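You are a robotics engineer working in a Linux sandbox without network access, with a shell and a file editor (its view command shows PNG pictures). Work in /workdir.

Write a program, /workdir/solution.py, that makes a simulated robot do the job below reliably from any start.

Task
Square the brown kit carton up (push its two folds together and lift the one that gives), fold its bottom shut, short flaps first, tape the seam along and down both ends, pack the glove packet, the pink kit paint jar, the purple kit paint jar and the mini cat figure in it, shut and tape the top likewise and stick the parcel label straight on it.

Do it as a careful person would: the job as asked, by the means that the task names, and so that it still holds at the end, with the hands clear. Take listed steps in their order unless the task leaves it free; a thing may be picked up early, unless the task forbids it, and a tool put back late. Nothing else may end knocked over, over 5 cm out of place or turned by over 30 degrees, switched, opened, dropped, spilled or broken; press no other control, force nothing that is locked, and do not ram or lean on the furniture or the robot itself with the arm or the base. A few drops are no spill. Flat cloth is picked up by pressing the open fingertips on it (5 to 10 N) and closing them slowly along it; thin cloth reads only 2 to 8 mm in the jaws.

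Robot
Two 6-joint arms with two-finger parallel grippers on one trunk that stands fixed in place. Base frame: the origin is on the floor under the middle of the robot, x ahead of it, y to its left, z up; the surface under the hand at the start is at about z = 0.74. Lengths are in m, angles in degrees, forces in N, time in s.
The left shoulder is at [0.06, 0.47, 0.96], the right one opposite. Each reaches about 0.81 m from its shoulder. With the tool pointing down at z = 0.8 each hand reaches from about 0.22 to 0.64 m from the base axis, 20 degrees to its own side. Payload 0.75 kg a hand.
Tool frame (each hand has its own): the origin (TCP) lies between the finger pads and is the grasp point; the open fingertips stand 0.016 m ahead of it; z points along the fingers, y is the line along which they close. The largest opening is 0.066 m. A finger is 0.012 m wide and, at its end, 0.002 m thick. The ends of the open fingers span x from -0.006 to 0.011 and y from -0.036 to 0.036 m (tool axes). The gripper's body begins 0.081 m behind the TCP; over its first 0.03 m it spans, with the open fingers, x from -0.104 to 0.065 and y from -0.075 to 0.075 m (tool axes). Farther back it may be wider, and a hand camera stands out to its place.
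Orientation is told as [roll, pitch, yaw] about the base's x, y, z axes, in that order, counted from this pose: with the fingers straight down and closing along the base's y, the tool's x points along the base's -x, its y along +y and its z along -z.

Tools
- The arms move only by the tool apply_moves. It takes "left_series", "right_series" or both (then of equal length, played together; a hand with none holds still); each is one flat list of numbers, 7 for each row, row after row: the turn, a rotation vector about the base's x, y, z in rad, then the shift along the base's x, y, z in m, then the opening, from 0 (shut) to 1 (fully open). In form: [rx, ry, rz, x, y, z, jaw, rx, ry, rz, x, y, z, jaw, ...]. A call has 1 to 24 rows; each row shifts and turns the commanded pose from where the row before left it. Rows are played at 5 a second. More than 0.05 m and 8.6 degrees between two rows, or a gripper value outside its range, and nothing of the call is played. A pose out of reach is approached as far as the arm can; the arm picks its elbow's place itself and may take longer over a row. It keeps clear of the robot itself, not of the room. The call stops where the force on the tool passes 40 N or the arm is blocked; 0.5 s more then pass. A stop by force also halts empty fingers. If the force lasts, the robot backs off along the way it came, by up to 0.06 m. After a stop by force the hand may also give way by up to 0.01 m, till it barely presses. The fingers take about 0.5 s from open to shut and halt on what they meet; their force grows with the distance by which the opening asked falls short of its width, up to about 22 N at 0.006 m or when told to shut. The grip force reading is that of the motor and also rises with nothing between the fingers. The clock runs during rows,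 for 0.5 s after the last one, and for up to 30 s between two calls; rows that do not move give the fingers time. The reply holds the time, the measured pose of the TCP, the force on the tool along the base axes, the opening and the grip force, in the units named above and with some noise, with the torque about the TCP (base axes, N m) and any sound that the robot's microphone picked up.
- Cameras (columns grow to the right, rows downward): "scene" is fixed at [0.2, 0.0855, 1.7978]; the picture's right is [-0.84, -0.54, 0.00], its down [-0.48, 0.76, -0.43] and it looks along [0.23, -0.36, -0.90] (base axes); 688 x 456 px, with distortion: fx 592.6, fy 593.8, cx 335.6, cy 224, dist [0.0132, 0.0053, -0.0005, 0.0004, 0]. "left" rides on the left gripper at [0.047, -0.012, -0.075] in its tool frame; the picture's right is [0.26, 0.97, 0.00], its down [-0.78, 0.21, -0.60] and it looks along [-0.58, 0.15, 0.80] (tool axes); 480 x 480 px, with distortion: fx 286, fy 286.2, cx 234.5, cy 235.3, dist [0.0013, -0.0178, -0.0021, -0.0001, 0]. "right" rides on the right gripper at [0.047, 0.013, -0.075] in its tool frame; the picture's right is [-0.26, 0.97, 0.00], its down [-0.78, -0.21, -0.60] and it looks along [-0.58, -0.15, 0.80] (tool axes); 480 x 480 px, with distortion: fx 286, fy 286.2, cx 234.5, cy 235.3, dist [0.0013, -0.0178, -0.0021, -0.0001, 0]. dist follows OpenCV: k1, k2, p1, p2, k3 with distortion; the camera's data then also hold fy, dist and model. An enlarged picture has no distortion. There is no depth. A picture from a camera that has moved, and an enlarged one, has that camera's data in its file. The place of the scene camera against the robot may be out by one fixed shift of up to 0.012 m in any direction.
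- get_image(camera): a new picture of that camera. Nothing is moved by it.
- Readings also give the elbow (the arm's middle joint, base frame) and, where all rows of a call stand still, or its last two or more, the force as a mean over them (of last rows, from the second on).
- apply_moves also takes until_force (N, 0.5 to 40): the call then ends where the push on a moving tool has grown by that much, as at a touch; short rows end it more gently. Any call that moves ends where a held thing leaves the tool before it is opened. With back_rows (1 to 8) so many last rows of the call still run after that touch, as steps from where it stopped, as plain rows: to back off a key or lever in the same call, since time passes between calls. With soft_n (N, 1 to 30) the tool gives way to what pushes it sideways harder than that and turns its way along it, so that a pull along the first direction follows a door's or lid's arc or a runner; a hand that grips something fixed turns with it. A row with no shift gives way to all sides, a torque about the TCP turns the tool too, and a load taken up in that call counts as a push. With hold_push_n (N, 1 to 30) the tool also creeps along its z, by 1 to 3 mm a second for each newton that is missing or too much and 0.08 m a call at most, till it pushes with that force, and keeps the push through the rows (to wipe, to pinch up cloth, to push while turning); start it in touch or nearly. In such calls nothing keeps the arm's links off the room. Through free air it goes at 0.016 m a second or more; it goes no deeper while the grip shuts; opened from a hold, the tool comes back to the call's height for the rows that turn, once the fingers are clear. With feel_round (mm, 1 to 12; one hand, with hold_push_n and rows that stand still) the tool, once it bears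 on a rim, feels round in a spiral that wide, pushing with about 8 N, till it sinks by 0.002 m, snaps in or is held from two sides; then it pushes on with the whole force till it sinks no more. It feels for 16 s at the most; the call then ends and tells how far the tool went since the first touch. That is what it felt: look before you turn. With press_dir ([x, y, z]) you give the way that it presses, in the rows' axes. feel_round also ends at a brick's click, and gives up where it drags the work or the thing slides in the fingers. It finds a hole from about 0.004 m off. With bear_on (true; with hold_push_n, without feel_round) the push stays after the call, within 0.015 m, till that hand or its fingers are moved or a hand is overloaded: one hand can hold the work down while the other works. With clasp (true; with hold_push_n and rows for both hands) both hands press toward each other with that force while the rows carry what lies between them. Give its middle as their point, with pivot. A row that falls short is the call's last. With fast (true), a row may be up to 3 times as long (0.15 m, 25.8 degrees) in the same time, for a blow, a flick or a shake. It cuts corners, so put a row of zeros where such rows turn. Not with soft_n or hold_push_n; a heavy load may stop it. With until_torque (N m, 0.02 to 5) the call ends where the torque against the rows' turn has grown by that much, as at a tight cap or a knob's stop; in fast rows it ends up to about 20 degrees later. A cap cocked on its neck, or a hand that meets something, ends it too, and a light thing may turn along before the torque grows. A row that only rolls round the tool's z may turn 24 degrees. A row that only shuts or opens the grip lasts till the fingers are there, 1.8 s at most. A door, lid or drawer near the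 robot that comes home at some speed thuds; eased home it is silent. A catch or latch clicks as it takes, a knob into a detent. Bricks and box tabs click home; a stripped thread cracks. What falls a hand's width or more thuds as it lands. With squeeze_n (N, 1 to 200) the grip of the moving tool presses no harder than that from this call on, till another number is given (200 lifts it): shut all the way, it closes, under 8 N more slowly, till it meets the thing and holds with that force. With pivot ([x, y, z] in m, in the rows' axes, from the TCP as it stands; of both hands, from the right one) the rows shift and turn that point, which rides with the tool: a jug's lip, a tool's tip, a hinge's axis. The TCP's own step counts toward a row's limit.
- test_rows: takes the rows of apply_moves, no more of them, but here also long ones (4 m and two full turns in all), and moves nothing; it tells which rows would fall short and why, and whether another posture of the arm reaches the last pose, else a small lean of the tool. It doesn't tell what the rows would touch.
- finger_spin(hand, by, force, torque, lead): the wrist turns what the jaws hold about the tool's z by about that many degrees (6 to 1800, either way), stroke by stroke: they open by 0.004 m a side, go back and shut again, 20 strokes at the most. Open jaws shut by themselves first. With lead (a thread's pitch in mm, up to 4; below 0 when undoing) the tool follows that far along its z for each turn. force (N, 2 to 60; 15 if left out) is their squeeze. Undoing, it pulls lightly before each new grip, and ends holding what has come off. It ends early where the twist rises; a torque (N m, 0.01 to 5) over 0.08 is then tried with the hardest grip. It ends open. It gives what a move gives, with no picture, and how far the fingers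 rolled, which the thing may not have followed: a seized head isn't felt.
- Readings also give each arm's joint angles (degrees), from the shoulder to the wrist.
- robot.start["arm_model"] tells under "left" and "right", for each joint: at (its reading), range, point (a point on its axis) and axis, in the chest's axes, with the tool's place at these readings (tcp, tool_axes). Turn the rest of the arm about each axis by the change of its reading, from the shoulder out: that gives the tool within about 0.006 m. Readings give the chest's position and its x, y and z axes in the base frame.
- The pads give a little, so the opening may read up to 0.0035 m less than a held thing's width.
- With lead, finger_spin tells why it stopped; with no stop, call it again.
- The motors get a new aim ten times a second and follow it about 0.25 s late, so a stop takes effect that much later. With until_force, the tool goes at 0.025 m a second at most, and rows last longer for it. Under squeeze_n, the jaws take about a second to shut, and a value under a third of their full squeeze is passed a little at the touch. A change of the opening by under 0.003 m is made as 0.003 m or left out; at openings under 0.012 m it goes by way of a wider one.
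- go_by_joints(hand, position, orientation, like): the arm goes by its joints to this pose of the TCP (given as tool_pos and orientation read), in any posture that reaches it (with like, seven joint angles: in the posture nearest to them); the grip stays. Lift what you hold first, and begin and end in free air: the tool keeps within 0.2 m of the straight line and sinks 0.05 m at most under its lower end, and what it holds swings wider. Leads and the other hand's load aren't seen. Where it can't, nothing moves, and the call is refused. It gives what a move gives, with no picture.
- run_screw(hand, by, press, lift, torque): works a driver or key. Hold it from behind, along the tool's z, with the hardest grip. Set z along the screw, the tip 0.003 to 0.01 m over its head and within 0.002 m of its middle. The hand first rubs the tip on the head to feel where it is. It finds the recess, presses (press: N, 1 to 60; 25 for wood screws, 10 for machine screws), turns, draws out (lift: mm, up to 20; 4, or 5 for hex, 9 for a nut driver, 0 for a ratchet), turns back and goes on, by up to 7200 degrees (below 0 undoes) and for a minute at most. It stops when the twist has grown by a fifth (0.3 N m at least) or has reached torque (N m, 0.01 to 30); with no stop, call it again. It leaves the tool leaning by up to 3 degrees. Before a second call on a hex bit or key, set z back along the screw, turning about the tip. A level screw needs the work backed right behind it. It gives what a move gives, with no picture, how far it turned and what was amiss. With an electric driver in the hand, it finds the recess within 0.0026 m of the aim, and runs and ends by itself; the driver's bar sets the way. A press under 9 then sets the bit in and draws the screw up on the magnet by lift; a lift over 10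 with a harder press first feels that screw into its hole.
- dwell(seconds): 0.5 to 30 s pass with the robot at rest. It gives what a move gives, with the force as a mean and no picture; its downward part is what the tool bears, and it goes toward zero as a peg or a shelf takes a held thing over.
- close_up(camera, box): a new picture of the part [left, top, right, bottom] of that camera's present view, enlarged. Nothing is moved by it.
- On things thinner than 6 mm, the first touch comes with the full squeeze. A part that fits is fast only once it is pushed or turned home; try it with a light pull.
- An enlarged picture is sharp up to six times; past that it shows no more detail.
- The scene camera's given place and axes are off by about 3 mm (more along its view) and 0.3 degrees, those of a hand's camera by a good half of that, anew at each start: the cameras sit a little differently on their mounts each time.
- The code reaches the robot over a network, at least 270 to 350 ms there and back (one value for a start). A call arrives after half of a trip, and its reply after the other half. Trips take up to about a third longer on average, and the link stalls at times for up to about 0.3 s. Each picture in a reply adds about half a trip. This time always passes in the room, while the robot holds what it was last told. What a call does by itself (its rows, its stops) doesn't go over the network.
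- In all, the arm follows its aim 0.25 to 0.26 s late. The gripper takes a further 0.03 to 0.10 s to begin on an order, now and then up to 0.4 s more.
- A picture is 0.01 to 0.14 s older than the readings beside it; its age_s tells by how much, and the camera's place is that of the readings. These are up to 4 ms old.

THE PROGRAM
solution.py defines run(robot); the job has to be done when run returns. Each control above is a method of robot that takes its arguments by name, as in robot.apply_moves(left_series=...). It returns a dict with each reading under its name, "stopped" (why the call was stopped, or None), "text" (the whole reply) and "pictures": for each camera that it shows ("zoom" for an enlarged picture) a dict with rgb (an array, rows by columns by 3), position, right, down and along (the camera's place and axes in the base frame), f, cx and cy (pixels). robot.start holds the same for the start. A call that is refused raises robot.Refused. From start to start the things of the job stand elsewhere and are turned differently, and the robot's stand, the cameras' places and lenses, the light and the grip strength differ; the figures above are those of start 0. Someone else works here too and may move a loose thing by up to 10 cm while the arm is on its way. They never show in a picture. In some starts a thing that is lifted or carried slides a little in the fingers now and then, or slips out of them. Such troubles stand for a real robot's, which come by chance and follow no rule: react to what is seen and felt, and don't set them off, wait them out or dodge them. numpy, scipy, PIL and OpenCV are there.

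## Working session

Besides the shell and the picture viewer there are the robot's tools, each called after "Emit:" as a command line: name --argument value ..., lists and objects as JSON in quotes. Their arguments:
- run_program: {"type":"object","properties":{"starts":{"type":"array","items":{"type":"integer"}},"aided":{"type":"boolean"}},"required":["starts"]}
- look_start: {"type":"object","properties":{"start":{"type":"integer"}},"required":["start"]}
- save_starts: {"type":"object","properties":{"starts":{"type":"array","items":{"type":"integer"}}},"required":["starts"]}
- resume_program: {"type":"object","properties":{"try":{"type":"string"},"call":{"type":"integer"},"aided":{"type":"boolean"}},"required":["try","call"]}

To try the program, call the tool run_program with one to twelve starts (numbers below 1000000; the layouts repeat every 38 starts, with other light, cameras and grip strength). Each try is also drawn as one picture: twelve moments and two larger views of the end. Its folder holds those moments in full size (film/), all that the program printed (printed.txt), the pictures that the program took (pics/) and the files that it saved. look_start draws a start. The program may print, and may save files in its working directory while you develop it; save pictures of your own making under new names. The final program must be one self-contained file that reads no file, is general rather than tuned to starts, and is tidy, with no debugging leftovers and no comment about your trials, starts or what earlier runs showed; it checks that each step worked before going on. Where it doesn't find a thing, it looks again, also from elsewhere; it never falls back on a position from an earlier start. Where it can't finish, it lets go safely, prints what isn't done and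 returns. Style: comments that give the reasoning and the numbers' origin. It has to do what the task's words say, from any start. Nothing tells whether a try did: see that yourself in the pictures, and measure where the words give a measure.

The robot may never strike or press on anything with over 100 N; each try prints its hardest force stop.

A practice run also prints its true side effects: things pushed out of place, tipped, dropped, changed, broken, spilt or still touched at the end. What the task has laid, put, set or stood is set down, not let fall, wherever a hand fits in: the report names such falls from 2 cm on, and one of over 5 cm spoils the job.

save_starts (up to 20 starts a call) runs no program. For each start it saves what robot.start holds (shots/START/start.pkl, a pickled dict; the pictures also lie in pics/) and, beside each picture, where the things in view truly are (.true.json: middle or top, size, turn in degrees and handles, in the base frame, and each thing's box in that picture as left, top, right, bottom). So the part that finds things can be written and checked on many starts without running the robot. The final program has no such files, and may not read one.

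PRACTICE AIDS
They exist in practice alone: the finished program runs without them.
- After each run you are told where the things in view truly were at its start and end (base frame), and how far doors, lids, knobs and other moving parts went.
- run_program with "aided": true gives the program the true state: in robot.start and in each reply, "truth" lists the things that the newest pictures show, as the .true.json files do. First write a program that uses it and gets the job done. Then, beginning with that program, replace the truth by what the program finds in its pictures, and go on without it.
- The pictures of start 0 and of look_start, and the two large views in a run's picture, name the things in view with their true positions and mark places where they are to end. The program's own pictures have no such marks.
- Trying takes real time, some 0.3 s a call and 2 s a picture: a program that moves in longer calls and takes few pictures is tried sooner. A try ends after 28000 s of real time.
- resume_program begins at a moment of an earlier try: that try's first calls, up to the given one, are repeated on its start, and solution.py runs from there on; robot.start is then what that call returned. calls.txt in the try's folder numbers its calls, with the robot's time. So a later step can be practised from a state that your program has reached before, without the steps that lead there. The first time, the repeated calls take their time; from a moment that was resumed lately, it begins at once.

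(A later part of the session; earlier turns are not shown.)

```bash
cd /workdir && cat src/i_tape.py src/f_sight.py
```

```text
# ---------------------------------------------------------------- taping
# The gun's frame lies in the middle of its roll: x points to its head, and z is up as it lies
# on the table. Its measures are from close-ups. The fingers lean by 45 degrees, so that a
# longer part of their pads bears on the handle and the gun doesn't droop. The hand's camera is
# toward the roll: that way the wrist can turn the gun from one end of the carton to the other.

ROLLER, ROLLER_RADIUS, HANDLE = vec(0.105, -0.06, 0), 0.012, 0.022
GUN_HOLD = tool((-0.083, -0.0245, -0.01), X - Z, -Y)
RING = np.array([[cos(a), sin(a), 0] for a in range(0, 360, 12)])
GUN_POINTS = np.vstack([ring + z * Z for z in (-0.029, 0, 0.029) for ring in (0.054 * RING, ROLLER + 0.012 * RING[::3])]
                       + [np.linspace((-0.06, y, z), (-0.187, y, z), 10) for y in (-0.035, -0.012) for z in (-0.015, 0.015)]
                       + [np.linspace((0.04, -0.01, z), (0.094, -0.033, z), 5) for z in (-0.029, 0.029)])
# The faces that the tape runs over: where the roller's axle is at the end's upper edge or the
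# seam's middle, the way along the face, and its outward normal.
END = -(LENGTH / 2 + BOARD + ROLLER_RADIUS) * X, Z, -X
SEAM = (BOARD + ROLLER_RADIUS) * Z, X, Z
# The loose tape between the roll and the roller, 48 mm wide, and the table on either side of it.
LOOSE_TAPE = [('orange', weight, np.vstack([np.linspace((0.07, -0.003, z), (0.11, -0.048, z), 15) for z in np.r_[zs, -zs]]))
              for weight, zs in ((1, np.arange(0.001, 0.024, 0.002)), (-1, np.arange(0.025, 0.04, 0.002)))]
UPRIGHT_GUN = 80  # at this slope the fingers are right over the roller


class Taper(Packer):
    gun_home = None  # where the gun has to go back to, while it is away from there

    def take_gun(self):
        if GUN not in self.places:  # it has slipped out of the fingers
            self.places[GUN] = self.gun_lost
            self.find_again(GUN)
        for _ in range(4):
            self.travel('right', shifted(self.places[GUN] @ GUN_HOLD, 0.07 * Z), self.around([GUN]), 0.05)
            self.settle('right')
            if self.check_place('right', GUN) is None:
                continue
            T = self.places[GUN] @ GUN_HOLD
            self.move({'right': shifted(T, 0.05 * Z)})
            self.settle('right')
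            if self.descend('right', T):
                self.grip('right', 0.028, rest=1)
                self.grip('right', 0, rest=3, squeeze_n=200)
                if self.shift('right', 0.08 * Z) and abs(self.right.width - HANDLE) < 0.004:
                    place, self.hold = self.places.pop(GUN), turned(GUN_HOLD, Y, -3)
                    self.gun_home = place if self.gun_home is None else self.gun_home
                    self.right.load = at(inv(GUN_HOLD), GUN_POINTS)
                    return
                self.move({'right': T}, speed=0.05)
            self.grip('right', 0.05, rest=2)
            self.move({'right': shifted(T, 0.08 * Z)})
        raise Trouble('the tape gun cannot be picked up')

    def sight_gun(self):
        """The gun droops in the jaws by 1 to 6 degrees as it is lifted, and each degree takes its
        roller 3 mm aside. Held at the far end, it mostly shows that to the scene camera."""
        view = self.look_down(at(self.right.tcp @ inv(self.hold), ROLLER), 0.12)
        holds = [turned(GUN_HOLD, Y, droop) for droop in np.arange(-20, 10, 0.25)]
        scores = [likeness([view], LOOSE_TAPE, self.right.tcp @ inv(hold))[0] for hold in holds]
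        if max(scores) > 0.35:
            self.hold = holds[np.argmax(scores)]
            self.right.load = at(inv(self.hold), GUN_POINTS)
        return max(scores)

    def check_gun(self):
        if self.right.width < 0.015:
            self.right.load = np.zeros((0, 3))
            place = self.right.tcp @ inv(self.hold)
            self.gun_lost = standing(*place[:2, 3], self.gun_home[2, 3], heading(place[:3, 0]))
            raise Trouble('the tape gun has slipped out of the fingers')

    def return_gun(self):
        T = self.gun_home @ self.hold
        self.travel('right', shifted(T, 0.07 * Z), self.around())
        self.check_gun()
        self.settle('right')
        self.move({'right': shifted(T, -0.002 * Z)}, speed=0.04)
        self.grip('right', 0.05, rest=2)
        self.right.load = np.zeros((0, 3))
        self.places[GUN], self.gun_home = self.gun_home, None
        self.shift('right', 0.07 * Z)

    def withdraw(self):
        if len(self.right.load) and self.gun_home is not None:
            self.move({'right': shifted(self.right.tcp, 0.06 * Z)}, speed=0.06)
            self.let_go('left')
            self.go_home('left')
            self.return_gun()
        super().withdraw()

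    def hold_seam(self):
        """Presses both long flaps shut near their near end, with one finger on each."""
        box, axes = self.box, self.box.frame[:3, :3]

        def tips(angle):
            return box.on_flap('left', angle, 0.058, -0.06), box.on_flap('right', angle, 0.058, 0.06)

        def place(lean, sign, angle, rise=0.0):
            return fingers(np.mean(tips(angle), 0) + rise * Z, -axes @ (Z + X * tan(lean)), sign * axes @ Y)

        way = self.best('left', lambda *way: [place(*way, 50, 0.03), place(*way, 90)],
                        product((30, 40, 46), (1, -1)), self.around(SIDES), 0.05)
        self.travel('left', place(*way, 50, 0.03), self.around(), 0.064)
        self.settle('left')
        for angle, rise in ((53, 0), (65, 0), (78, 0), (90, 0), (90, -0.015)):
            self.move({'left': place(*way, angle, rise)}, speed=0.05, jaws={'left': norm(np.subtract(*tips(angle))) - 0.002})
        box.flaps.update(left=90, right=90)

    def gun_on(self, face, along, slope, off=0.0):
        """The tool's pose with the roller that far along a face and off it; slope is the angle by
        which the handle rises from the direction of the near end."""
        origin, way, out = face
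        handle = X * cos(slope) + Z * sin(slope)
        R = np.column_stack([-handle, np.cross(handle, Y), Y])
        return self.box.frame @ pose(origin + way * along + out * off - R @ ROLLER, R) @ self.hold

    def roll(self, face, along, slope, off):
        """Goes there, makes up for the lag along the face and gives the sounds that were heard."""
        T = self.gun_on(face, along, slope, off)
        self.move({'right': shifted(T, self.extra)}, speed=0.06)
        self.check_gun()
        self.short = at(T @ inv(self.hold), ROLLER) - at(self.right.tcp @ inv(self.hold), ROLLER)
        out = self.box.frame[:3, :3] @ face[2]
        self.extra = self.extra + 0.6 * (self.short - out * (out @ self.short) * (off < 0.01))
        self.extra *= min(1, 0.015 / max(norm(self.extra), 1e-9))
        sounds, self.heard = self.heard, []
        return sounds

    def tape_up(self, slope):
        """Tapes up the end, which takes three rips, and round its edge. The gun yields downward
        under the push, by about as much as it is pressed, so the stroke may have to go on high."""
        for press in (0.018, 0.023, 0.028):
            rips = 0
            self.roll(END, -0.052, slope, 0.015)
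            for along in np.arange(-0.052, press + 0.01, 0.007):
                for sound in self.roll(END, along, slope, -press):
                    rips = rips + 1 if sound == 'rip' else 0
                if rips >= 3:
                    self.roll(END, along + 0.02, slope, -press)
                    self.roll(END, along + 0.048, slope, -0.008)
                    return
            self.roll(END, 0.045, slope, 0.02)
        raise Trouble('the tape does not stick to the end of the carton')

    def tape_seam(self, start, end):
        """Rolls along with the hand held 10 mm off its aim, which is 5 to 15 N. Where the tape snaps
        or stays silent, it goes back and presses harder; such a patch has a snap of its own."""
        for patch, bearing in enumerate((0.01, 0.012, 0.014)):
            good, press = start, bearing - 0.002
            for along in np.r_[start, np.linspace(start, end, int((end - start) / 0.009) + 2)]:
                sounds = self.roll(SEAM, along, UPRIGHT_GUN, -press)
                press = np.clip(press + 0.7 * (bearing + self.short[2]), bearing - 0.005, bearing + 0.006)
                if along > good + 0.04 or 'snap' in sounds and not (patch and along < start + 0.01):
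                    break
                good = along if sounds else good
            else:
                return
            start = max(good - 0.035, -0.108)
            self.shift('right', 0.028 * Z)
            self.roll(SEAM, start, UPRIGHT_GUN, 0.012)
        raise Trouble('the tape does not stick to the seam')

    def tape(self):
        """Lays one strip up the far end and along the seam. Its way is checked by ear: it rips once
        for each 2 cm that stick, and snaps where it starts anew after a gap."""
        def room(slope):
            path = [self.gun_on(END, along, slope) for along in (0.02, -0.055)]
            return self.rate('right', [path], self.things(), self.right.width, [self.homes['left']], 0.012)[0]

        # The flatter the gun points at the wall, the less the push turns it in the jaws.
        slope, self.extra = max((142, 135, 128, 121), key=room), np.zeros(3)
        self.travel('right', self.gun_on(END, -0.052, slope, 0.025), self.around())
        self.check_gun()
        self.settle('right')
        self.sight_gun()
        self.hold_seam()
        self.heard = []
        self.tape_up(slope)
        self.roll(SEAM, -0.1, 110, 0.025)
        self.roll(SEAM, -0.099, UPRIGHT_GUN, 0.012)
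        self.tape_seam(-0.099, -0.01)
        # The tape and the roller now hold the flaps, and the left hand can give up the seam.
        self.back_off('left', by=0.05)
        self.go_home('left')
        self.tape_seam(-0.01, 0.1)
        self.shift('right', 0.045 * Z)  # the blade cuts the tape as the gun leaves

    def seam_taped(self):
        """On the tape the board looks lighter or redder than beside it, by 0.07 or more in all; a
        seam that has sprung open looks darker."""
        def band(*ys):
            points = [[(x, sign * y, BOARD) for x in np.linspace(-0.1, 0.08, 90)] for y in ys for sign in (1, -1)]
            colours, seen = self.overview.look_up(self.overview.colours, at(self.box.frame, np.array(points)))
            return colours[..., :2].sum(-1).reshape(4, 9, 10).mean((0, 2)), seen.reshape(4, 9, 10).min((0, 2)) > 0.5

        (on, seen), (beside, seen_too) = band(0.013, 0.017), band(0.032, 0.036)
        steps = (on - beside)[seen & seen_too]
        if (steps < -0.08).sum() > len(steps) / 2:
            self.box.flaps.update(left=53, right=53)
        return (steps > 0.03).all()
# ---------------------------------------------------------------- seeing the carton
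# The carton's model is fitted to the scene camera's picture: coarsely by the brown area that
# it covers, and finely by the steps in colour along those of its edges that are in sight.

CORNERS = np.array(list(product((-0.5, 0.5), repeat=3)))
# Points along the twelve edges of a box, in shares of its size.
RIMS = np.array([[np.roll((share, *ends), axis) for share in np.linspace(-0.5, 0.5, 13)]
                 for axis in range(3) for ends in product((-0.5, 0.5), repeat=2)])


def varied(box, p):
    """The carton slid by p[:3], and with p[3:] added to its angles."""
    if isinstance(box, Tube):  # the upper wall, which shows best, stays where it is
        angle = float(np.clip(box.angle + p[3], 2, 135))
        return Tube(slid(box.frame, p) @ pose(X * WIDTH * (cos(box.angle) - cos(angle))), angle)
    other = Box(slid(box.frame, p), box.skew + p[3])
    other.flaps = {name: float(min(box.flaps[name] + more, 110 if name in ('near', 'far') else 90)) for name, more in zip(SIDES, p[4:])}
    return other


class Sight:
    """A picture made ready for that. plain marks where nothing but the carton can be brown."""

    def __init__(self, view, plain):
        self.view = view
        brown = tint(view, 'brown')
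        # Glare on the tape, the print and what is packed leave holes in the brown; deep shade tells nothing.
        whole = ndimage.binary_fill_holes(ndimage.binary_closing(brown * plain > 0.4, iterations=4))
        cover = (brown - 0.5) * view.free
        cover *= np.where(cover > 0, 0.25 + 0.75 * plain, (1 - 0.8 * whole) * np.clip((view.light + 1.4) / 0.7, 0, 1))
        self.cover = cv2.resize(cover, None, fx=0.25, fy=0.25, interpolation=cv2.INTER_AREA)
        self.whole = self.cover[self.cover > 0.2].sum() + 100
        slopes = np.gradient(cv2.GaussianBlur(view.colours * vec(1, 1.5, 1.5), (0, 0), 0.7), axis=(0, 1))
        step = np.square(slopes).sum((0, -1)) * np.exp(np.minimum(view.light, 0))  # the dark is grainier
        self.steps = np.float32((step / (step + 0.04 ** 2) - 0.25) * cv2.erode(view.free, np.ones((7, 7))))

    def area(self, parts):
        mask = np.zeros(self.cover.shape, np.uint8)
        for T, size in parts:
            hull = cv2.convexHull(np.round(4 * self.view.pixels(at(T, CORNERS * size)) - 6).astype(np.int32))
            cv2.fillConvexPoly(mask, hull, 1, shift=4)
        return (self.cover * mask).sum() / self.whole

    def lines(self, parts):
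        """The pieces of the boards' edges that no board hides, as pairs of pixels."""
        points = np.vstack([at(T, RIMS[np.repeat(size, 4) > 0.01] * size) for T, size in parts])
        seen = np.ones(points.shape[:2], bool)
        for T, size in parts:
            start, way = (points - T[:3, 3]) @ T[:3, :3], (self.view.T[:3, 3] - points) @ T[:3, :3] + 1e-9
            half = (np.asarray(size) / 2 - 0.0003) * np.sign(way)
            seen &= np.maximum(((-half - start) / way).max(-1), 0) > ((half - start) / way).min(-1)
        change = np.diff(np.pad(seen, ((0, 0), (1, 1))).astype(int))
        pixels = self.view.pixels(points)
        return np.stack([pixels[change[:, :-1] > 0], pixels[change[:, 1:] < 0]], 1)

    def edges(self, parts):
        # The lines are drawn, so that edges that fall together count only once.
        mask = cv2.polylines(np.zeros(self.steps.shape, np.uint8), list(np.round(16 * self.lines(parts)).astype(np.int32)), False, 255, 2, cv2.LINE_AA, 4)
        return cv2.multiply(self.steps, mask, dtype=cv2.CV_32F).sum() / 255 / self.view.scale / 3

    def score(self, box):
        parts = box.parts()
        return 2 * self.area(parts) + self.edges(parts)

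    def believes(self, box):
        """True fits show at least 0.6 for the edges, or 1 when the carton stands."""
        return self.area(box.parts()) > 0.2 and self.edges(box.parts()) > (0.45 if isinstance(box, Tube) else 0.7)

    def fit(self, guesses, swings):
        """The best carton near any of these guesses; swings gives the angles to try for some flaps.
        A short flap that is folded hardly shows against the inside, and is left as it is."""
        free = [1] * 4 + [name in swings or abs(angle) < 15 or name in LONG and angle < 85 for name, angle in getattr(guesses[0], 'flaps', {}).items()]
        steps, spread = vec(0.003, 0.003, 1.5, 2, 4, 4, 4, 4)[:len(free)][np.flatnonzero(free)], np.eye(len(free))[np.flatnonzero(free)]
        best = lambda boxes: max(boxes, key=self.score)
        slide = lambda box, p: varied(box, np.r_[p, np.zeros(len(free) - 3)])
        guesses = guesses + [slide(box, climb(lambda p: self.area(slide(box, p).parts()), (0.024, 0.024, 8), 4)) for box in guesses]
        guesses = [best(slide(box, (x, y, 0)) for x, y in product(np.arange(-0.018, 0.019, 0.006), repeat=2)) for box in guesses]
        box = best([slide(box, climb(lambda p: self.score(slide(box, p)), (0.004, 0.004, 3), 2)) for box in guesses])
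        for scale in (1, 0.4):
            if isinstance(box, Tube):
                box = best(varied(box, (0, 0, 0, more)) for more in range(-30, 31, 2))
            for name, angles in swings.items():
                box = best(varied(box, [0] * 4 + [(other == name) * (angle - box.flaps[name]) for other in SIDES]) for angle in angles)
            box = varied(box, climb(lambda p: self.score(varied(box, p @ spread)), steps * scale, 3) @ spread)
        return box


class Watcher(Eyes):
    def sight(self, view):
        plain = copy(view)
        x, y, _ = view.on_level(np.dstack(np.meshgrid(*map(np.arange, view.free.shape[::-1]))), TABLE).transpose(2, 0, 1)
        plain.free = np.float32((x > self.front + 0.008) & (y < self.left_edge))
        for T, size in self.things():
            plain.hide(at(T, CORNERS * size), 3)
        return Sight(view, plain.free)

    def find_box(self, **swings):
        """Finds the carton near its supposed place; it looks wider if that fails, and again if it
        has moved far. swings gives the angles at which the flaps that were just folded may stand."""
        self.go_home(*HANDS)
        wider, tube = 0, isinstance(self.box, Tube)
        for _ in range(5):
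            middle = at(self.box.frame, (0.15, 0, 0.03) if tube else 0 * X)
            view = self.look_down(middle, (0.27 if tube else 0.22) + 0.1 * wider)
            sight, guesses = self.sight(view), [self.box]
            if tube:
                yaws = heading(self.box.frame[:3, 0]) + np.arange(-75, 76, 5)
                flat = search([view], FLAT, TABLE, yaws, np.linalg.norm(grid(TABLE) - self.box.frame[:3, 3], axis=-1) < 0.35)
                guesses = [Tube(self.box.frame, angle) for angle in (88, 45, 2)] + [Tube(flat)]
            if wider:
                guesses += [varied(guesses[0], (0, 0, turn, 0, 0, 0, 0, 0)) for turn in (-50, -25, 25, 50)]
            box = sight.fit(guesses, swings)
            if not sight.believes(box):
                wider += 1
                continue
            old, self.box, self.overview = self.box, box, view
            if not wider and norm((box.frame - old.frame)[:3, 3]) < 0.06:
                return
            wider = 0
        raise Trouble('the carton is not to be seen as it should stand')
```

```bash
cd /workdir && cat src/e_eyes.py src/x_dev.py
```

```text
# ---------------------------------------------------------------- finding things

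PACKET, PINK, PURPLE, CAT = 'glove packet', 'pink jar', 'purple jar', 'cat figure'
FEEDER, GUN, LEAFLET = 'label feeder', 'tape gun', 'leaflet'
SIZES = {PACKET: (0.09, 0.048, 0.026), PINK: (0.048, 0.048, 0.05), PURPLE: (0.048, 0.048, 0.05), CAT: (0.048, 0.031, 0.077),
         FEEDER: (0.12, 0.145, 0.077), GUN: (0.31, 0.13, 0.06), LEAFLET: (0.1, 0.43, 0.29)}
# Where these boxes lie in their things' frames, if not at the origin. The leaflet leans back.
MIDDLES = {FEEDER: pose((0, 0.014, -0.0375)), GUN: pose((-0.035, -0.009, 0)), LEAFLET: pose((0.087, 0, 0.125), rot(Y, 15))}
JAR = [(1, ring(0, 0.0158, 0.025)), (-0.8, ring(0.0162, 0.022, 0.025))]
# For each thing: the height of its frame, the turns to try, and its pattern, measured in close-ups.
# The feeder's frame is that of the label, which juts out toward -y. The gun's is its roll's,
# and the leaflet's is in the middle of its foot.
LOOKS = {
    PINK: (0.025, [0], [('pink', *patch) for patch in JAR]),
    PURPLE: (0.025, [0], [('purple', *patch) for patch in JAR]),
    PACKET: (0.013, range(0, 360, 10), [('blue', 0.8, border(-0.045, 0.045, 0, 0.024, 0.013, -0.004, 0.002)),
                                        ('blue', -0.6, border(-0.045, 0.045, -0.024, 0, 0.013, -0.004, 0.002)),
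                                        ('light', 0.5, border(-0.045, 0.045, -0.024, 0, 0.013, -0.004, 0.002)),
                                        ('light', -0.5, border(-0.045, 0.045, -0.024, 0, 0.013, 0.004, 0.002))]),
    FEEDER: (0.075, range(0, 360, 6), [('light', 1, border(-0.038, 0.038, -0.057, 0.057, 0, -0.005, 0.0025)),
                                       ('light', -0.7, border(-0.038, 0.038, -0.057, 0.057, 0, 0.005, 0.0025)),
                                       ('light', -0.3, rectangle(-0.055, 0.055, 0.06, 0.08, 0, 0.005))]),
    GUN: (0.029, range(0, 360, 5), [('red', 0.4, ring(0.026, 0.037, 0.025, 0.003)), ('orange', 0.3, ring(0.039, 0.05, 0.025, 0.003)),
                                    ('red', 0.4, rectangle(-0.185, -0.07, -0.034, -0.015, 0)),
                                    ('red', -0.2, rectangle(-0.185, -0.07, -0.054, -0.036, 0)),
                                    ('red', -0.2, rectangle(-0.185, -0.07, -0.013, 0.005, 0))]),
    LEAFLET: (0, range(-20, 21, 2), [('white', 1, rectangle(0.002, 0.014, -0.21, 0.21, 0.003, 0.006)),
                                     ('white', -1, rectangle(-0.014, -0.002, -0.21, 0.21, 0, 0.006))])}
# The cat is as grey as the table and shows only by its shape, here in mm: head, body, muzzle,
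# ears, arms and legs.
CAT_PARTS = np.array([[(0, 1.5, 19), (17.5, 14.7, 12.5)], [(0, 2.5, -9), (13.5, 12.5, 18.5)], [(0, -11, 14), (6, 5, 5)]]
                     + [[(sign * x, 1.5, z), half] for sign in (-1, 1) for x, z, half in (
                         (12.5, 34, (6, 3, 9)), (18.5, -10.5, (6, 5, 10)), (8, -27, (5, 9, 11.5)))]) / 1000
# The scores from which a match is believed, about midway between true and false ones.
SURE = {PINK: 0.5, PURPLE: 0.5, PACKET: 0.33, FEEDER: 0.4, GUN: 0.33, CAT: 0.28, LEAFLET: 0.2}
# Each hand looks from these places (x, y, height) at these spots on the table, with its wrist
# rolled by so much. They differ in all the joints, so that each joint's error shows.
SURVEY = {'left': [((0.27, 0.27, 1.10), (0.42, 0.28), 0), ((0.36, 0.27, 1.09), (0.54, 0.14), 60),
                   ((0.45, 0.17, 1.04), (0.47, -0.12), 60), ((0.42, 0.07, 1.08), (0.52, -0.12), 120),
                   ((0.30, 0.03, 1.02), (0.42, -0.22), -120), ((0.26, 0.12, 1.08), (0.42, -0.04), 0)],
          'right': [((0.30, -0.52, 1.09), (0.47, -0.60), 0), ((0.44, -0.46, 1.06), (0.46, -0.62), 120),
                    ((0.47, -0.42, 1.05), (0.45, -0.20), 60), ((0.42, -0.14, 1.07), (0.52, 0.0), -120),
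                    ((0.29, -0.12, 1.05), (0.45, -0.25), 120), ((0.27, -0.33, 1.10), (0.44, -0.22), 0)]}


def box_points(size):
    x, y, z = np.asarray(size) / 2
    return solid((-z, -x, x, -y, y), (z, -x, x, -y, y), 0.012)


def standing(x, y, z, yaw):
    return pose((x, y, z), rot(Z, yaw))


class Eyes(Body):
    def __init__(self, robot):
        super().__init__(robot)
        self.box = None
        self.places = {}  # the frames of the loose things on the table
        self.confirmed = self.front = self.left_edge = None
        self.overhead = View(robot.start['pictures']['scene'])
        self.overhead_fix = np.eye(4)
        self.mounts = {side: inv(arm.read_pose) @ camera_pose(robot.start['pictures'][side])
                       for side, arm in self.arms.items()}
        self.mount_fix = dict.fromkeys(HANDS, np.eye(4))
        self.homes = {side: self.choose_home(side) for side in HANDS}

    def choose_home(self, side):
        """Where the scene camera looks over an arm, that arm waits turned outward."""
        work = np.array(list(product(np.arange(0.26, 0.6, 0.05), np.arange(-0.28, 0.06, 0.05), (TABLE, 0.98))))
        sight = cKDTree(np.linspace(work, self.overhead.T[:3, 3], 50).reshape(-1, 3))

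        def clear(T):
            return min(sight.query(at(T, hand_points(side, OPENING)))[0].min(),
                       sight.query(link_points(side, ik(side, T)))[0].min() - LINK_RADIUS, 0.025)

        turns = (0, 25, 50, 75, 100) if side == 'left' else (0, -25, -50, -75)
        return max((turned(HOME[side], Z, turn, SHOULDER[side]) for turn in turns), key=clear)

    def things(self, without=()):
        return [(frame @ MIDDLES.get(name, np.eye(4)), SIZES[name]) for name, frame in self.places.items() if name not in without]

    def around(self, without=()):
        """The things on the table and the carton as boxes, less the named things and flaps."""
        return self.things(without) + (self.box.parts(without) if self.box else [])

    def aim_camera(self, side, eye, target, roll):
        """The tool's pose for a look at the target, which is kept above the fingers in the picture."""
        along = unit(np.subtract(target, eye))
        outward = unit((np.asarray(eye) - SHOULDER[side]) * vec(1, 1, 0))
        right = unit(np.cross(rot(along, roll) @ (outward + Z), along))
        axes = rot(right, -16) @ np.column_stack([right, np.cross(along, right), along])
        return pose(eye, axes) @ inv(self.mounts[side])

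    def view(self, picture, side=None):
        """A picture with its camera's corrected pose, and with the robot masked out."""
        view = View(picture)
        if side:
            q = ik(side, view.given @ inv(self.mounts[side]))
            view.side, view.q = side, self.arms[side].q if q is None else q
        self.place_camera(view)
        for arm in self.arms.values():
            if arm.side == side:
                for finger in finger_points(arm.width):
                    view.hide(at(arm.true_pose(view.q), finger), 8)
            else:
                view.hide_balls(at(arm.tcp, hand_points(arm.side, arm.width)[::3]), 0.016)
                view.hide_balls(np.vstack([link_points(arm.side, arm.q + arm.zero), SHOULDER[arm.side] - 0.06 * Z]), 0.055)
        view.balance()
        return view

    def place_camera(self, view):
        side = view.side
        view.T = (self.arms[side].true_pose(view.q) @ self.mounts[side] @ self.mount_fix[side] if side
                  else self.overhead_fix @ view.given)

    def look(self, camera):
        return self.view(self.call('get_image', camera=camera)['pictures'][camera], camera if camera in HANDS else None)

    def look_down(self, middle, radius):
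        """An enlarged part of the scene camera's picture."""
        half = self.overhead.K[0, 0] * radius / norm(middle - self.overhead.T[:3, 3]) * vec(1.3, 1)
        corners = np.clip(self.overhead.pixels(middle) + [-half, half], 0, np.subtract(self.overhead.free.shape[::-1], 1))
        return self.view(self.call('close_up', camera='scene', box=corners.astype(int).ravel().tolist())['pictures']['zoom'])

    def go_home(self, *sides):
        for side in sides:
            if norm(self.arms[side].goal - self.homes[side]) > 0.001:
                self.travel(side, self.homes[side], self.around())

    def look_round(self, side, stations):
        """Views from those of these stations that the hand has room for."""
        views = []
        for eye, target, roll in stations:
            T = self.aim_camera(side, eye, (*target, TABLE), roll)
            if self.rate(side, [[T]], self.around(), OPENING)[0] > 0.012:
                self.travel(side, T, self.around(), OPENING)
                views.append(self.look(side))
        self.go_home(side)
        return views

    def look_everywhere(self):
        views = [self.look('scene'), self.look_down(vec(0.45, -0.23, TABLE), 0.25), self.look_down(vec(0.45, 0.17, 0.77), 0.22)]
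        return views + [view for side in HANDS for view in self.look_round(side, SURVEY[side])]

    def find_edges(self, views):
        """The table's front and left edges: where the plan of it gets darker along its whole length."""
        light, points = plan(views, 'light', TABLE), grid(TABLE)
        xs, ys = points[:, 0, 0], points[0, :, 1]
        rise = np.median((np.roll(light, -1, 0) - np.roll(light, 1, 0))[:, (ys > -0.7) & (ys < 0.3)], 1)
        fall = np.median((np.roll(light, 1, 1) - np.roll(light, -1, 1))[(xs > 0.35) & (xs < 0.7)], 0)
        self.front = xs[np.argmax(rise * (xs > 0.16) * (xs < 0.33))]
        self.left_edge = ys[np.argmax(fall * (ys > 0.3) * (ys < 0.56))]

    def match(self, name, views, near=vec(0.45, 0, 0), radius=1.0, decoys=()):
        """The score and the frame of a thing's best match within that distance from a point."""
        points = grid(TABLE + 0.03)
        away = lambda point: np.linalg.norm((points - point)[..., :2], axis=-1)
        x, y = points[..., 0], points[..., 1]
        allowed = (away(near) < radius) & (x > self.front + 0.02) & (y < self.left_edge - 0.015)
        allowed &= x > 0.58 if name == LEAFLET else x < 0.7
        for decoy in decoys:
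            allowed &= away(decoy) > 0.03
        if name != CAT:
            height, yaws, pattern = LOOKS[name]
            score = lambda T: likeness(views, pattern, T)[0]
            frame = refine(score, search(views, pattern, TABLE + height, yaws, allowed), 3 * (len(yaws) > 1))
            return score(frame), frame
        # Drawing the cat is slow, so it is only tried where something grey stands up from the table.
        for T, size in self.around([CAT]):
            allowed &= (np.abs(at(inv(T), points)) - np.divide(size, 2))[..., :2].max(-1) > 0.008
        relief = (np.prod([plan(views, 'relief', TABLE + z) for z in (0.03, 0.045, 0.06)], 0) ** (1 / 3) + 1e-6) * allowed
        peaks = np.argwhere((relief == ndimage.maximum_filter(relief, 9)) & allowed)
        spots = [(points[i, j], relief[i, j] / relief.max()) for i, j in peaks] if radius > 0.03 else [(near, 1)]
        matches = [(0, pose(near))]
        for spot, share in sorted(spots, key=lambda spot: -spot[1])[:4]:
            score, frame = match_figure(views, CAT_PARTS, vec(*spot[:2], TABLE + SIZES[CAT][2] / 2), range(0, 360, 15), 0.02)
            matches.append((score * (1 + share) / 2, frame))
        return max(matches, key=lambda match: match[0])

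    def survey(self):
        """Finds everything, and with it the errors of the arms and cameras."""
        for side in HANDS + HANDS:  # one hand may be in the other's way at first
            if norm(self.arms[side].goal[:3, 3] - self.homes[side][:3, 3]) > 0.001:
                self.jump(side, ik(side, self.homes[side]))
        for _ in range(3):
            views = self.look_everywhere()
            # Only the scene camera is well placed as yet, so its wide picture counts four times.
            flat = search(views[:1] * 3 + views, FLAT, TABLE, range(-150, -29, 5), grid(0)[..., 0] < 0.66)
            if self.calibrate(views[1:], flat):
                break
        else:
            raise Trouble('the flat carton is not to be seen')
        self.place_camera(views[0])
        self.find_edges(views)
        for name in (LEAFLET, FEEDER, GUN, PINK, PURPLE, PACKET, CAT):
            score, self.places[name] = self.match(name, views)
            if score < SURE[name]:
                self.find_again(name)

    def look_closer(self, name, near):
        side = min(HANDS, key=lambda side: norm(near - SHOULDER[side]))
        back = unit((SHOULDER[side] - near) * vec(1, 1, 0))
        far = max(0.07, norm(near - SHOULDER[side]) - 0.58)
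        eyes = [(near + out * rot(Z, aside) @ back, aside) for out in (far, far + 0.09) for aside in (-45, 45)]
        views = [self.look_down(near, 0.15)] + self.look_round(side, [((*eye[:2], 1.05), near[:2], roll) for eye, roll in eyes])
        return self.match(name, views, near, 0.14)

    def find_again(self, name):
        """Looks for a thing from several sides near its last place, and then all over the table."""
        self.go_home(*HANDS)
        matches, views = [self.look_closer(name, self.places[name][:3, 3])], []
        while matches[-1][0] < SURE[name] and len(matches) < 4:
            views = views or self.look_everywhere()
            guess = self.match(name, views, decoys=[frame[:3, 3] for _, frame in matches])[1]
            matches.append(self.look_closer(name, guess[:3, 3]))
        score, self.places[name] = max(matches, key=lambda match: match[0])
        if score < 0.6 * SURE[name]:
            raise Trouble(f'the {name} is not to be seen')

    def check_place(self, side, name):
        """Looks at a thing from the hand just over it, or else the scene camera. Gives the move from its supposed place to its true
        one, or None if the hand had to go and look for it."""
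        old = self.places[name]
        score, frame = self.match(name, [self.look(side) if side else self.look_down(old[:3, 3], 0.13)], old[:3, 3], 0.02)
        if score >= SURE[name]:
            self.places[name] = slid(old, (*(frame - old)[:2, 3], wrap(heading(frame[:3, 0]) - heading(old[:3, 0]), 180)))
        elif old is not self.confirmed:
            self.find_again(name)
            if norm((self.places[name] - old)[:2, 3]) < 0.01:  # it is there, but shows badly from above
                self.confirmed = self.places[name]
            return None
        return self.places[name] @ inv(old)

    def calibrate(self, views, first):
        """Fits the errors of the arms and cameras, so that all views agree on the flat carton's
        edges. The spreads are those that the robot's description gives, in degrees and mm."""
        arm_spread = [0.7, 0.4, 0.4, 2.5, 1.5, 2.5] + [3] * 3 + [0.15] * 3 + [1.5] * 3 + [0.2] * 3
        spread = vec(30, 30, 10, *[8] * 3, *[0.3] * 3, *arm_spread * 2)
        edges, self.box = flat_edges(), Tube(first)

        def adopt(p):
            self.box.frame = slid(first, p[:3] * (0.001, 0.001, 1))
            self.overhead_fix = nudge(p[3:9], self.overhead.given[:3, 3])
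            for (side, arm), (zero, base, mount) in zip(self.arms.items(), p[9:].reshape(2, 3, 6)):
                arm.zero, arm.base, self.mount_fix[side] = zero, nudge(base, SHOULDER[side]), nudge(mount)
            for view in views:
                self.place_camera(view)

        def misses(p):
            adopt(p)
            points = at(self.box.frame, edges[:, 0])
            return [((view.pixels(points[found]) - pixels[found]) * normals[found]).sum(1)
                    for view, (found, pixels, normals) in zip(views, steps)]

        def costs(p):
            # Edges that were mistaken for others weigh little; neighbours share their errors.
            miss, scale = np.concatenate(misses(p)), reach / 5
            return np.r_[np.sign(miss) * scale * np.sqrt(np.log1p((miss / scale) ** 2)) / 2, p / spread]

        p = np.zeros(len(spread))
        images = [tint(view, 'brown') * np.exp(np.minimum(view.colours[..., 0], 0)) for view in views]
        for reach in (40, 25, 12, 5, 3):
            adopt(p)
            steps = [find_steps(view, image, at(self.box.frame, edges), reach, 0.15) for view, image in zip(views, images)]
            p = least_squares(costs, p, x_scale=spread, max_nfev=6).x
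        good = [(view.side, (np.abs(miss) < 1).sum()) for view, miss in zip(views, misses(p))]
        return all(sum(count for other, count in good if other == side) > 100 for side in HANDS)


import pickle,warnings,base64,itertools,zlib,sys,traceback
TOPCLASS=[c for c in list(globals().values()) if isinstance(c,type) and issubclass(c,Body)][-1]
warnings.simplefilter('ignore')
V=vec; P=itertools.product
def r3(v,n=3): return np.round(np.asarray(v,float),n).tolist() if n else np.round(v).astype(int).tolist()
def mm(v): return r3(np.asarray(v)*1e3,0)
def log(*a):
    with open('log.txt','a') as f: print(*a,file=f)
def freeze(o):
    n=type(o).__name__
    if n=='View': return ('@',n,dict(K=o.K,given=o.given,T=o.T,free=np.ones(o.free.shape,np.uint8),side=None))
    if n in ('Arm','Tube','Box'): return ('@',n,freeze(o.__dict__))
    return {k:freeze(v) for k,v in o.items()} if isinstance(o,dict) else o
def thaw(o):
    if isinstance(o,tuple) and len(o)==3 and isinstance(o[0],str) and o[0]=='@':
        n=object.__new__(globals()[o[1]]); n.__dict__.update(thaw(o[2])); return n
    return {k:thaw(v) for k,v in o.items()} if isinstance(o,dict) else o
def true_tube(T):
    """T: name -> truth entry. The flat frame (6 dof) and the angle."""
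    g=lambda k:T.get('brown kit carton '+k); W=[g(w+' wall')['now'] if w!='back' else 180-g('back wall')['now'] for w in ('left','right','back') if g(w+' wall')]
    if not W: return None
    a=np.mean(W); u=V(cos(a),0,sin(a)); n=V(-sin(a),0,cos(a)); M={'front':V(0.11,0,BOARD),'back':V(0.11,0,BOARD)+0.15*u,'left':V(0,0,BOARD)+0.075*u,'right':V(0.22,0,BOARD)+0.075*u}
    O={'back':Z,'left':n,'right':-n}; A=[];B=[]
    for w,p in M.items():
        h=0.051 if w in ('front','back') else 0.047
        for end,s in (('top',1),('bottom',-1)):
            t=g(f'{w} {end} flap')
            if t: A.append(p+s*h*Y); B.append(t['pivot'])
        t=g(w+' wall')
        if t: A.append(p+O[w]*BOARD/2); B.append(t['centre'])
    if 'brown kit carton' in T: A.append(M['front']-Z*BOARD/2); B.append(T['brown kit carton']['centre'])
    if len(A)<4: return None
    A,B=np.array(A),np.array(B); R=Rotation.align_vectors(B-B.mean(0),A-A.mean(0))[0].as_matrix()
    return Tube(pose(B.mean(0)-R@A.mean(0),R),a)
def true_box(T,like,gauge):
    t=true_tube(T)
    if t is None: return None
    t.frame=gauge@t.frame
    if isinstance(like,Tube): return t
    b=t.as_box(); end='bottom'
    if b.frame[2,2]<0: b.frame=b.frame@pose((0,0,-HEIGHT),rot(Y,180)); b.skew=-b.skew; end='top'
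    if b.frame[:3,0]@like.frame[:3,0]<0: b.frame=b.frame@pose(R=rot(Z,180))
    b.flaps=dict(like.flaps); b.seen=[]
    for w in ('front','back','left','right'):
        f=T.get(f'brown kit carton {w} {end} flap')
        if f: k=min(SIDES,key=lambda k:norm(b.hinge(k,0)[:3,3]-at(gauge,f['pivot']))); b.flaps[k]=f['now']; b.seen.append(k)
    return b
def show(b):
    if b is None: return 'none'
    K=b.frame; s=f"{mm(K[:3,3])} h{heading(K[:3,0]):.1f}"+(f" tilt{np.degrees(np.arccos(min(K[2,2],1))):.0f}" if K[2,2]<0.9995 else '')
    return s+(f" a{b.angle:.1f}" if isinstance(b,Tube) else f" sk{b.skew:.1f} "+' '.join(f"{k[0]}{v:.0f}{'' if k in getattr(b,'seen',SIDES) else '?'}" for k,v in b.flaps.items()))
class Bot(TOPCLASS):
    cheat=False; verbose=False
    def __init__(s,robot,states=()):
        st=[x for x in states if abs(x['t']-robot.start['t'])<0.02] or ([min(states,key=lambda x:np.abs(x['arms']['left'][2]['q']-np.delete(robot.start['left_joint angles'],2)).sum())] if states and robot.start['t']>0 else [])
        if st:
            s.__dict__.update(thaw(st[0])); s.robot=robot; s.left,s.right=s.arms['left'],s.arms['right']; log('resumed',s.n); s.__dict__.setdefault('homes',{h:s.choose_home(h) for h in HANDS})
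        else:
            s.n=0; s.t=0; s.truth={}; s.now={}; s.gauge=np.eye(4); s.done=[]; s.tag=''; TOPCLASS.__init__(s,robot); s.note(robot.start)
    def ck(s,name):
        pickle.dump(freeze({k:v for k,v in s.__dict__.items() if k not in ('robot','left','right','last','verbose','cheat','overview')}),open(f'ck_{name}.pkl','wb')); open('cks.txt','a').write(f'{name} {s.n} {s.t:.0f}\n')
    def note(s,r):
        if r.get('truth') and r.get('pictures'):
            s.now={}
            for t in r['truth']: s.now[t['name']+('2' if t['name'] in s.now else '')]=t
            s.truth.update(s.now)
        elif r.get('truth'):
            s.now={}
            for t in r['truth']: s.now[t['name']+('2' if t['name'] in s.now else '')]=t
    def call(s,name,**k):
        r=TOPCLASS.call(s,name,**k); s.n+=1; s.t=r.get('t',s.t); s.note(r); s.last=r
        extra=[l for l in r['text'].split('\n') if l and not l.startswith(('left_','right_','chest','t:','taken')) and 'joints allow' not in l and 'of its own' not in l and 'so far' not in l and ('heard' not in l or 'thud' in l) and l!=r['stopped']]
        if extra or r['stopped']: log(s.n,'!!',re.sub(r'stopped in|: the force on the tool passed its limit|\(the readings.*stop\)|; the commanded pose.*|hand|, approached as far as the arm can','',f"{r['stopped'] or ''} {extra or ''}"),s.where())
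        for c,p in (r.get('pictures') or {}).items():
            p=dict(p,rgb=cv2.imencode('.png',np.asarray(p['rgb'],np.uint8))[1])
            pickle.dump(dict(pic=p,cam=k.get('camera'),state=freeze({k:v for k,v in s.__dict__.items() if k in ('arms','box','places','gauge','front','left_edge','overhead_fix','mounts','mount_fix','homes')}),truth=r.get('truth'),tag=s.where()),open(f'shot_{s.n:04d}.pkl','wb'))
        return r
    def where(s):
        return '>'.join(dict.fromkeys(f.name for f in traceback.extract_stack() if hasattr(TOPCLASS,f.name) and f.name not in ('call','play','move','swing','look','look_down','find_box','best')))
    def tb(s): return true_box(s.now,s.box,s.gauge)
    def say(s,tag='',hands=HANDS):
        log(s.n,tag,*[f"{h[0].upper()}{mm(s.arms[h].lag)}w{s.arms[h].width*1e3:.1f}" for h in hands],show(s.tb()))
    def rate(s,*a,**k): s.found=TOPCLASS.rate(s,*a,**k); return s.found
    def best(s,side,make,*a,**k):
        o=TOPCLASS.best(s,side,make,*a,**k); s.rate(side,[make(*o)],*a[1:4])
        if s.verbose==1 or s.found[0]<0.004: log(s.n,'best',s.where(),side,[r3(x,2) if np.ndim(x)<2 else '.' for x in o],mm(s.found[0]))
        return o
    def trace(s,*a,**k):
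        s.tr=True; r=TOPCLASS.trace(s,*a,**k); s.tr=False; return r
    def move(s,*a,**k):
        r=TOPCLASS.move(s,*a,**k)
        print(s.n,s.where(),*[f"{h[0].upper()}{mm(s.arms[h].lag)}w{s.arms[h].width*1e3:.1f}" for h in HANDS],show(s.tb()) if s.box else '',file=open('moves.txt','a'))
        return r
    def survey(s):
        TOPCLASS.survey(s); s.call('get_image',camera='scene'); t=true_tube(s.now)
        if t: s.gauge=s.box.frame@inv(standing(*t.frame[:2,3],TABLE,heading(t.frame[:3,0])))
        log('flat',show(s.box),'gauge',mm(at(s.gauge,(0.4,-0.1,TABLE))-V(0.4,-0.1,TABLE)),f'{heading(s.gauge[:3,0]):.1f} edges {s.front:.3f} {s.left_edge:.3f}',*[f'{n[:4]}{s.off(n)}' for n in s.places if n!=LEAFLET])
    def true_place(s,name,like=None):
        like=s.places[name] if like is None else like
        key={PACKET:'glove packet',CAT:'mini cat figure',FEEDER:'parcel label',GUN:'red tape gun'}.get(name,'jar')
        L=[s.gauge@pose(t['centre'],rot(Z,t['yaw']))@pose((0.0365,0.009,0) if name==GUN else (0,0,0)) for k,t in s.now.items() if key in k and 'centre' in t]
        return min(L,key=lambda K:norm((K-like)[:3,3])) if L else None
    def off(s,name):
        K=s.true_place(name)
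        return '?' if K is None else mm((s.places[name]-K)[:2,3])+([] if 'jar' in name else [round(wrap(heading(s.places[name][:3,0])-heading(K[:3,0]),180))])
    def check_place(s,side,name):
        r=TOPCLASS.check_place(s,side,name); (r is None or s.verbose==1 or name in (GUN,FEEDER) and max(np.abs(s.off(name)) if s.off(name)!='?' else [0])>3) and log(s.n,'check',name[:4],None if r is None else 'ok',s.off(name)); return r
    def find_again(s,name):
        TOPCLASS.find_again(s,name); log(s.n,'AGAIN',name,mm(s.places[name][:3,3]),s.off(name))
    def carry(s,side,name,plan):
        r=TOPCLASS.carry(s,side,name,plan); (not r or s.verbose==1) and log(s.n,'carry',side,name[:4],r,mm(plan[2][:3,3]),'lean',round(np.degrees(np.arccos(min(1,-plan[0][2,2]))))); return r
    def report(s,t): log(s.n,'RETRY',t,traceback.format_exc().count('') and '>'.join(f.name for f in traceback.extract_tb(sys.exc_info()[2])[1:]))
    def find_box(s,**k):
        K=s.box.frame; est=dict(getattr(s.box,'flaps',{}))
        try: TOPCLASS.find_box(s,**k)
        finally:
            t=s.tb(); b=s.box; e=''
            if t:
                m=FLAT_MIDDLE if isinstance(b,Tube) else 0*X; d=(at(b.frame,m)-at(t.frame,m))[:2]; h=wrap(heading(b.frame[:3,0])-heading(t.frame[:3,0]))
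                if norm(d)>0.003 or abs(h)>1.2: e+=f' ERR{mm(d)},{h:.1f}'
                e+=''.join(f' {n[0]}~{b.flaps[n]:.0f}' for n in est if abs(b.flaps[n]-t.flaps[n])>5)+(f' a~{b.angle:.0f}' if not est and abs(b.angle-t.angle)>5 else '')
                d=(t.frame-K)[:2,3]; h=wrap(heading(t.frame[:3,0])-heading(K[:3,0]))
                if norm(d)>0.008 or abs(h)>3: e+=f' moved{mm(d)},{h:.0f}'
            log(s.n,s.where().replace('>insist','').split('>')[-1][:9],re.sub(r', (7[34].|91.|84.)\]',']',show(t)+e).replace(', ',','))
    def unbend(s,st,fl,*a):
        t=s.tb(); TOPCLASS.unbend(s,st,fl,*a)
        if s.verbose==1: log(s.n,'unbend',*[f'{n} est {abs(s.box.flaps[n])*1.445+17:.0f} true {t.flaps[n] if t else 0:.0f}' for n in fl.values()])
    def pin_ledge(s,w,h): r=TOPCLASS.pin_ledge(s,w,h); log(s.n,'pin',*w,f'h{h*1e3:.1f} miss {r*1e3:.1f} e{s.err*1e3:.0f}',mm(s.left.lag)); return r
    def feel_table(s,*a): s.err=TOPCLASS.feel_table(s,*a); return s.err
    def true_gun(s):
        t=s.now.get('red tape gun'); N=s.right.tcp@inv(GUN_HOLD)
        if not t: return None
        c,h=at(s.gauge,t['centre']),at(s.gauge,t['handles'][0])
        f=lambda p:np.r_[(N[:3,:3]@spin(p)@V(-.0936,-.0176,0)-(h-c))*1e3,np.degrees(np.arccos((N[:3,:3]@spin(p))[2,2]))-t['tilt'],p*0.01]
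        p=least_squares(f,np.ones(3)*.1).x; R=N[:3,:3]@spin(p); s.inhand=p
        return pose(c+R@V(.0365,.009,0),R)
    def gunsay(s,tag='',face=None,file='log.txt'):
        log=lambda *a:print(*a,file=open(file,'a'))
        G=s.true_gun(); b=s.tb()
        if G is None or b is None: return log(s.n,tag,'?')
        N=s.right.tcp@inv(GUN_HOLD); p=at(inv(b.frame),at(G,ROLLER))
        if face: p=V((p-face[0])@face[1],p[1],(p-face[0])@face[2])
        log(s.n,tag,mm(p),'in hand',r3(s.inhand,0),mm(at(inv(N),at(G,ROLLER))-ROLLER),'box',mm(at(inv(s.box.frame),b.frame[:3,3])))
    def sight_gun(s):
        r=TOPCLASS.sight_gun(s); G=s.true_gun(); log(s.n,f'sight {r:.2f} droop {-np.degrees(turn_between(GUN_HOLD,s.hold))[1]:.1f}','' if G is None else f'true {s.inhand[1]:.1f}'); return r
    def roll(s,face,along,slope,off):
        r=TOPCLASS.roll(s,face,along,slope,off); k='F' if face is END else 'S'
        if isinstance(s.verbose,str) and k in s.verbose: s.gunsay(f'{k} {along*1e3:.0f} {off*1e3:.0f} {r or ""}',face)
        s.gunsay(f'{k} {along*1e3:.0f} {off*1e3:.0f} {r or ""}',face,'rolls.txt')
        s.tag+=(' '+k if off>0.01 and s.tag[-1:]!=k else '')+''.join(f" {'' if x=='rip' else x}{along*1e3:.0f}" for x in r)
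        if r and off<0.01 and 'red tape gun' in s.now and s.tb(): G=s.true_gun(); s.lat=getattr(s,'lat',[])+[(at(inv(s.tb().frame),at(G,ROLLER))[1]*1e3,s.inhand[2])]
        return r
    def seam_taped(s): r=TOPCLASS.seam_taped(s); r or log(s.n,'NO TAPE SEEN'); return r
    def tape(s):
        s.tag=''; s.lat=[]
        try: return TOPCLASS.tape(s)
        finally: log(s.n,'tape',re.sub(r'(?<=\d) (?=-?\d)',',',s.tag),*(['| lat,rot',r3(np.min(s.lat,0),0),r3(np.max(s.lat,0),0)] if s.lat else []))
    def pack(s): TOPCLASS.pack(s); s.go_home(*HANDS); s.look_down(s.box.frame[:3,3],0.15); s.inbox()
    def stick_label(s):
        TOPCLASS.stick_label(s); t=s.now.get('parcel label'); K=s.tb().frame; log(s.n,'LABEL',t and (mm(at(inv(K)@s.gauge,t['centre'])),round(wrap(t['yaw']+heading(s.gauge[:3,0])-heading(K[:3,0])+90,180)-90*0),t['tilt']))
    def seal_bottom(s): s.seal()
    def seal_top(s): s.seal()
    def inbox(s):
        log(s.n,'in box',[(k[:5],mm(at(inv(s.box.frame)@s.gauge,V(*t['centre']))),round(wrap(t['yaw']-heading(s.box.frame[:3,0]),180)),t['tilt']) for k,t in s.now.items() if ('jar' in k or 'cat' in k or 'glove' in k) and 'centre' in t])
    def steps(s,*names):
        for n in names:
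            if n in s.done: continue
            try: getattr(s,n)()
            except Exception as e: log('TROUBLE' if isinstance(e,Trouble) else 'ERROR',n,repr(e),'>'.join(f'{f.name}' for f in traceback.extract_tb(e.__traceback__)[1:]),'' if isinstance(e,Trouble) else traceback.extract_tb(e.__traceback__)[-1].line); s.call('get_image',camera='scene'); return False
            s.done.append(n); s.ck(n)
        return True
ALL='survey clear_table square_up shut_bottom seal_bottom swivel flip fill shut_top seal_top take_label stick_label'.split()
```

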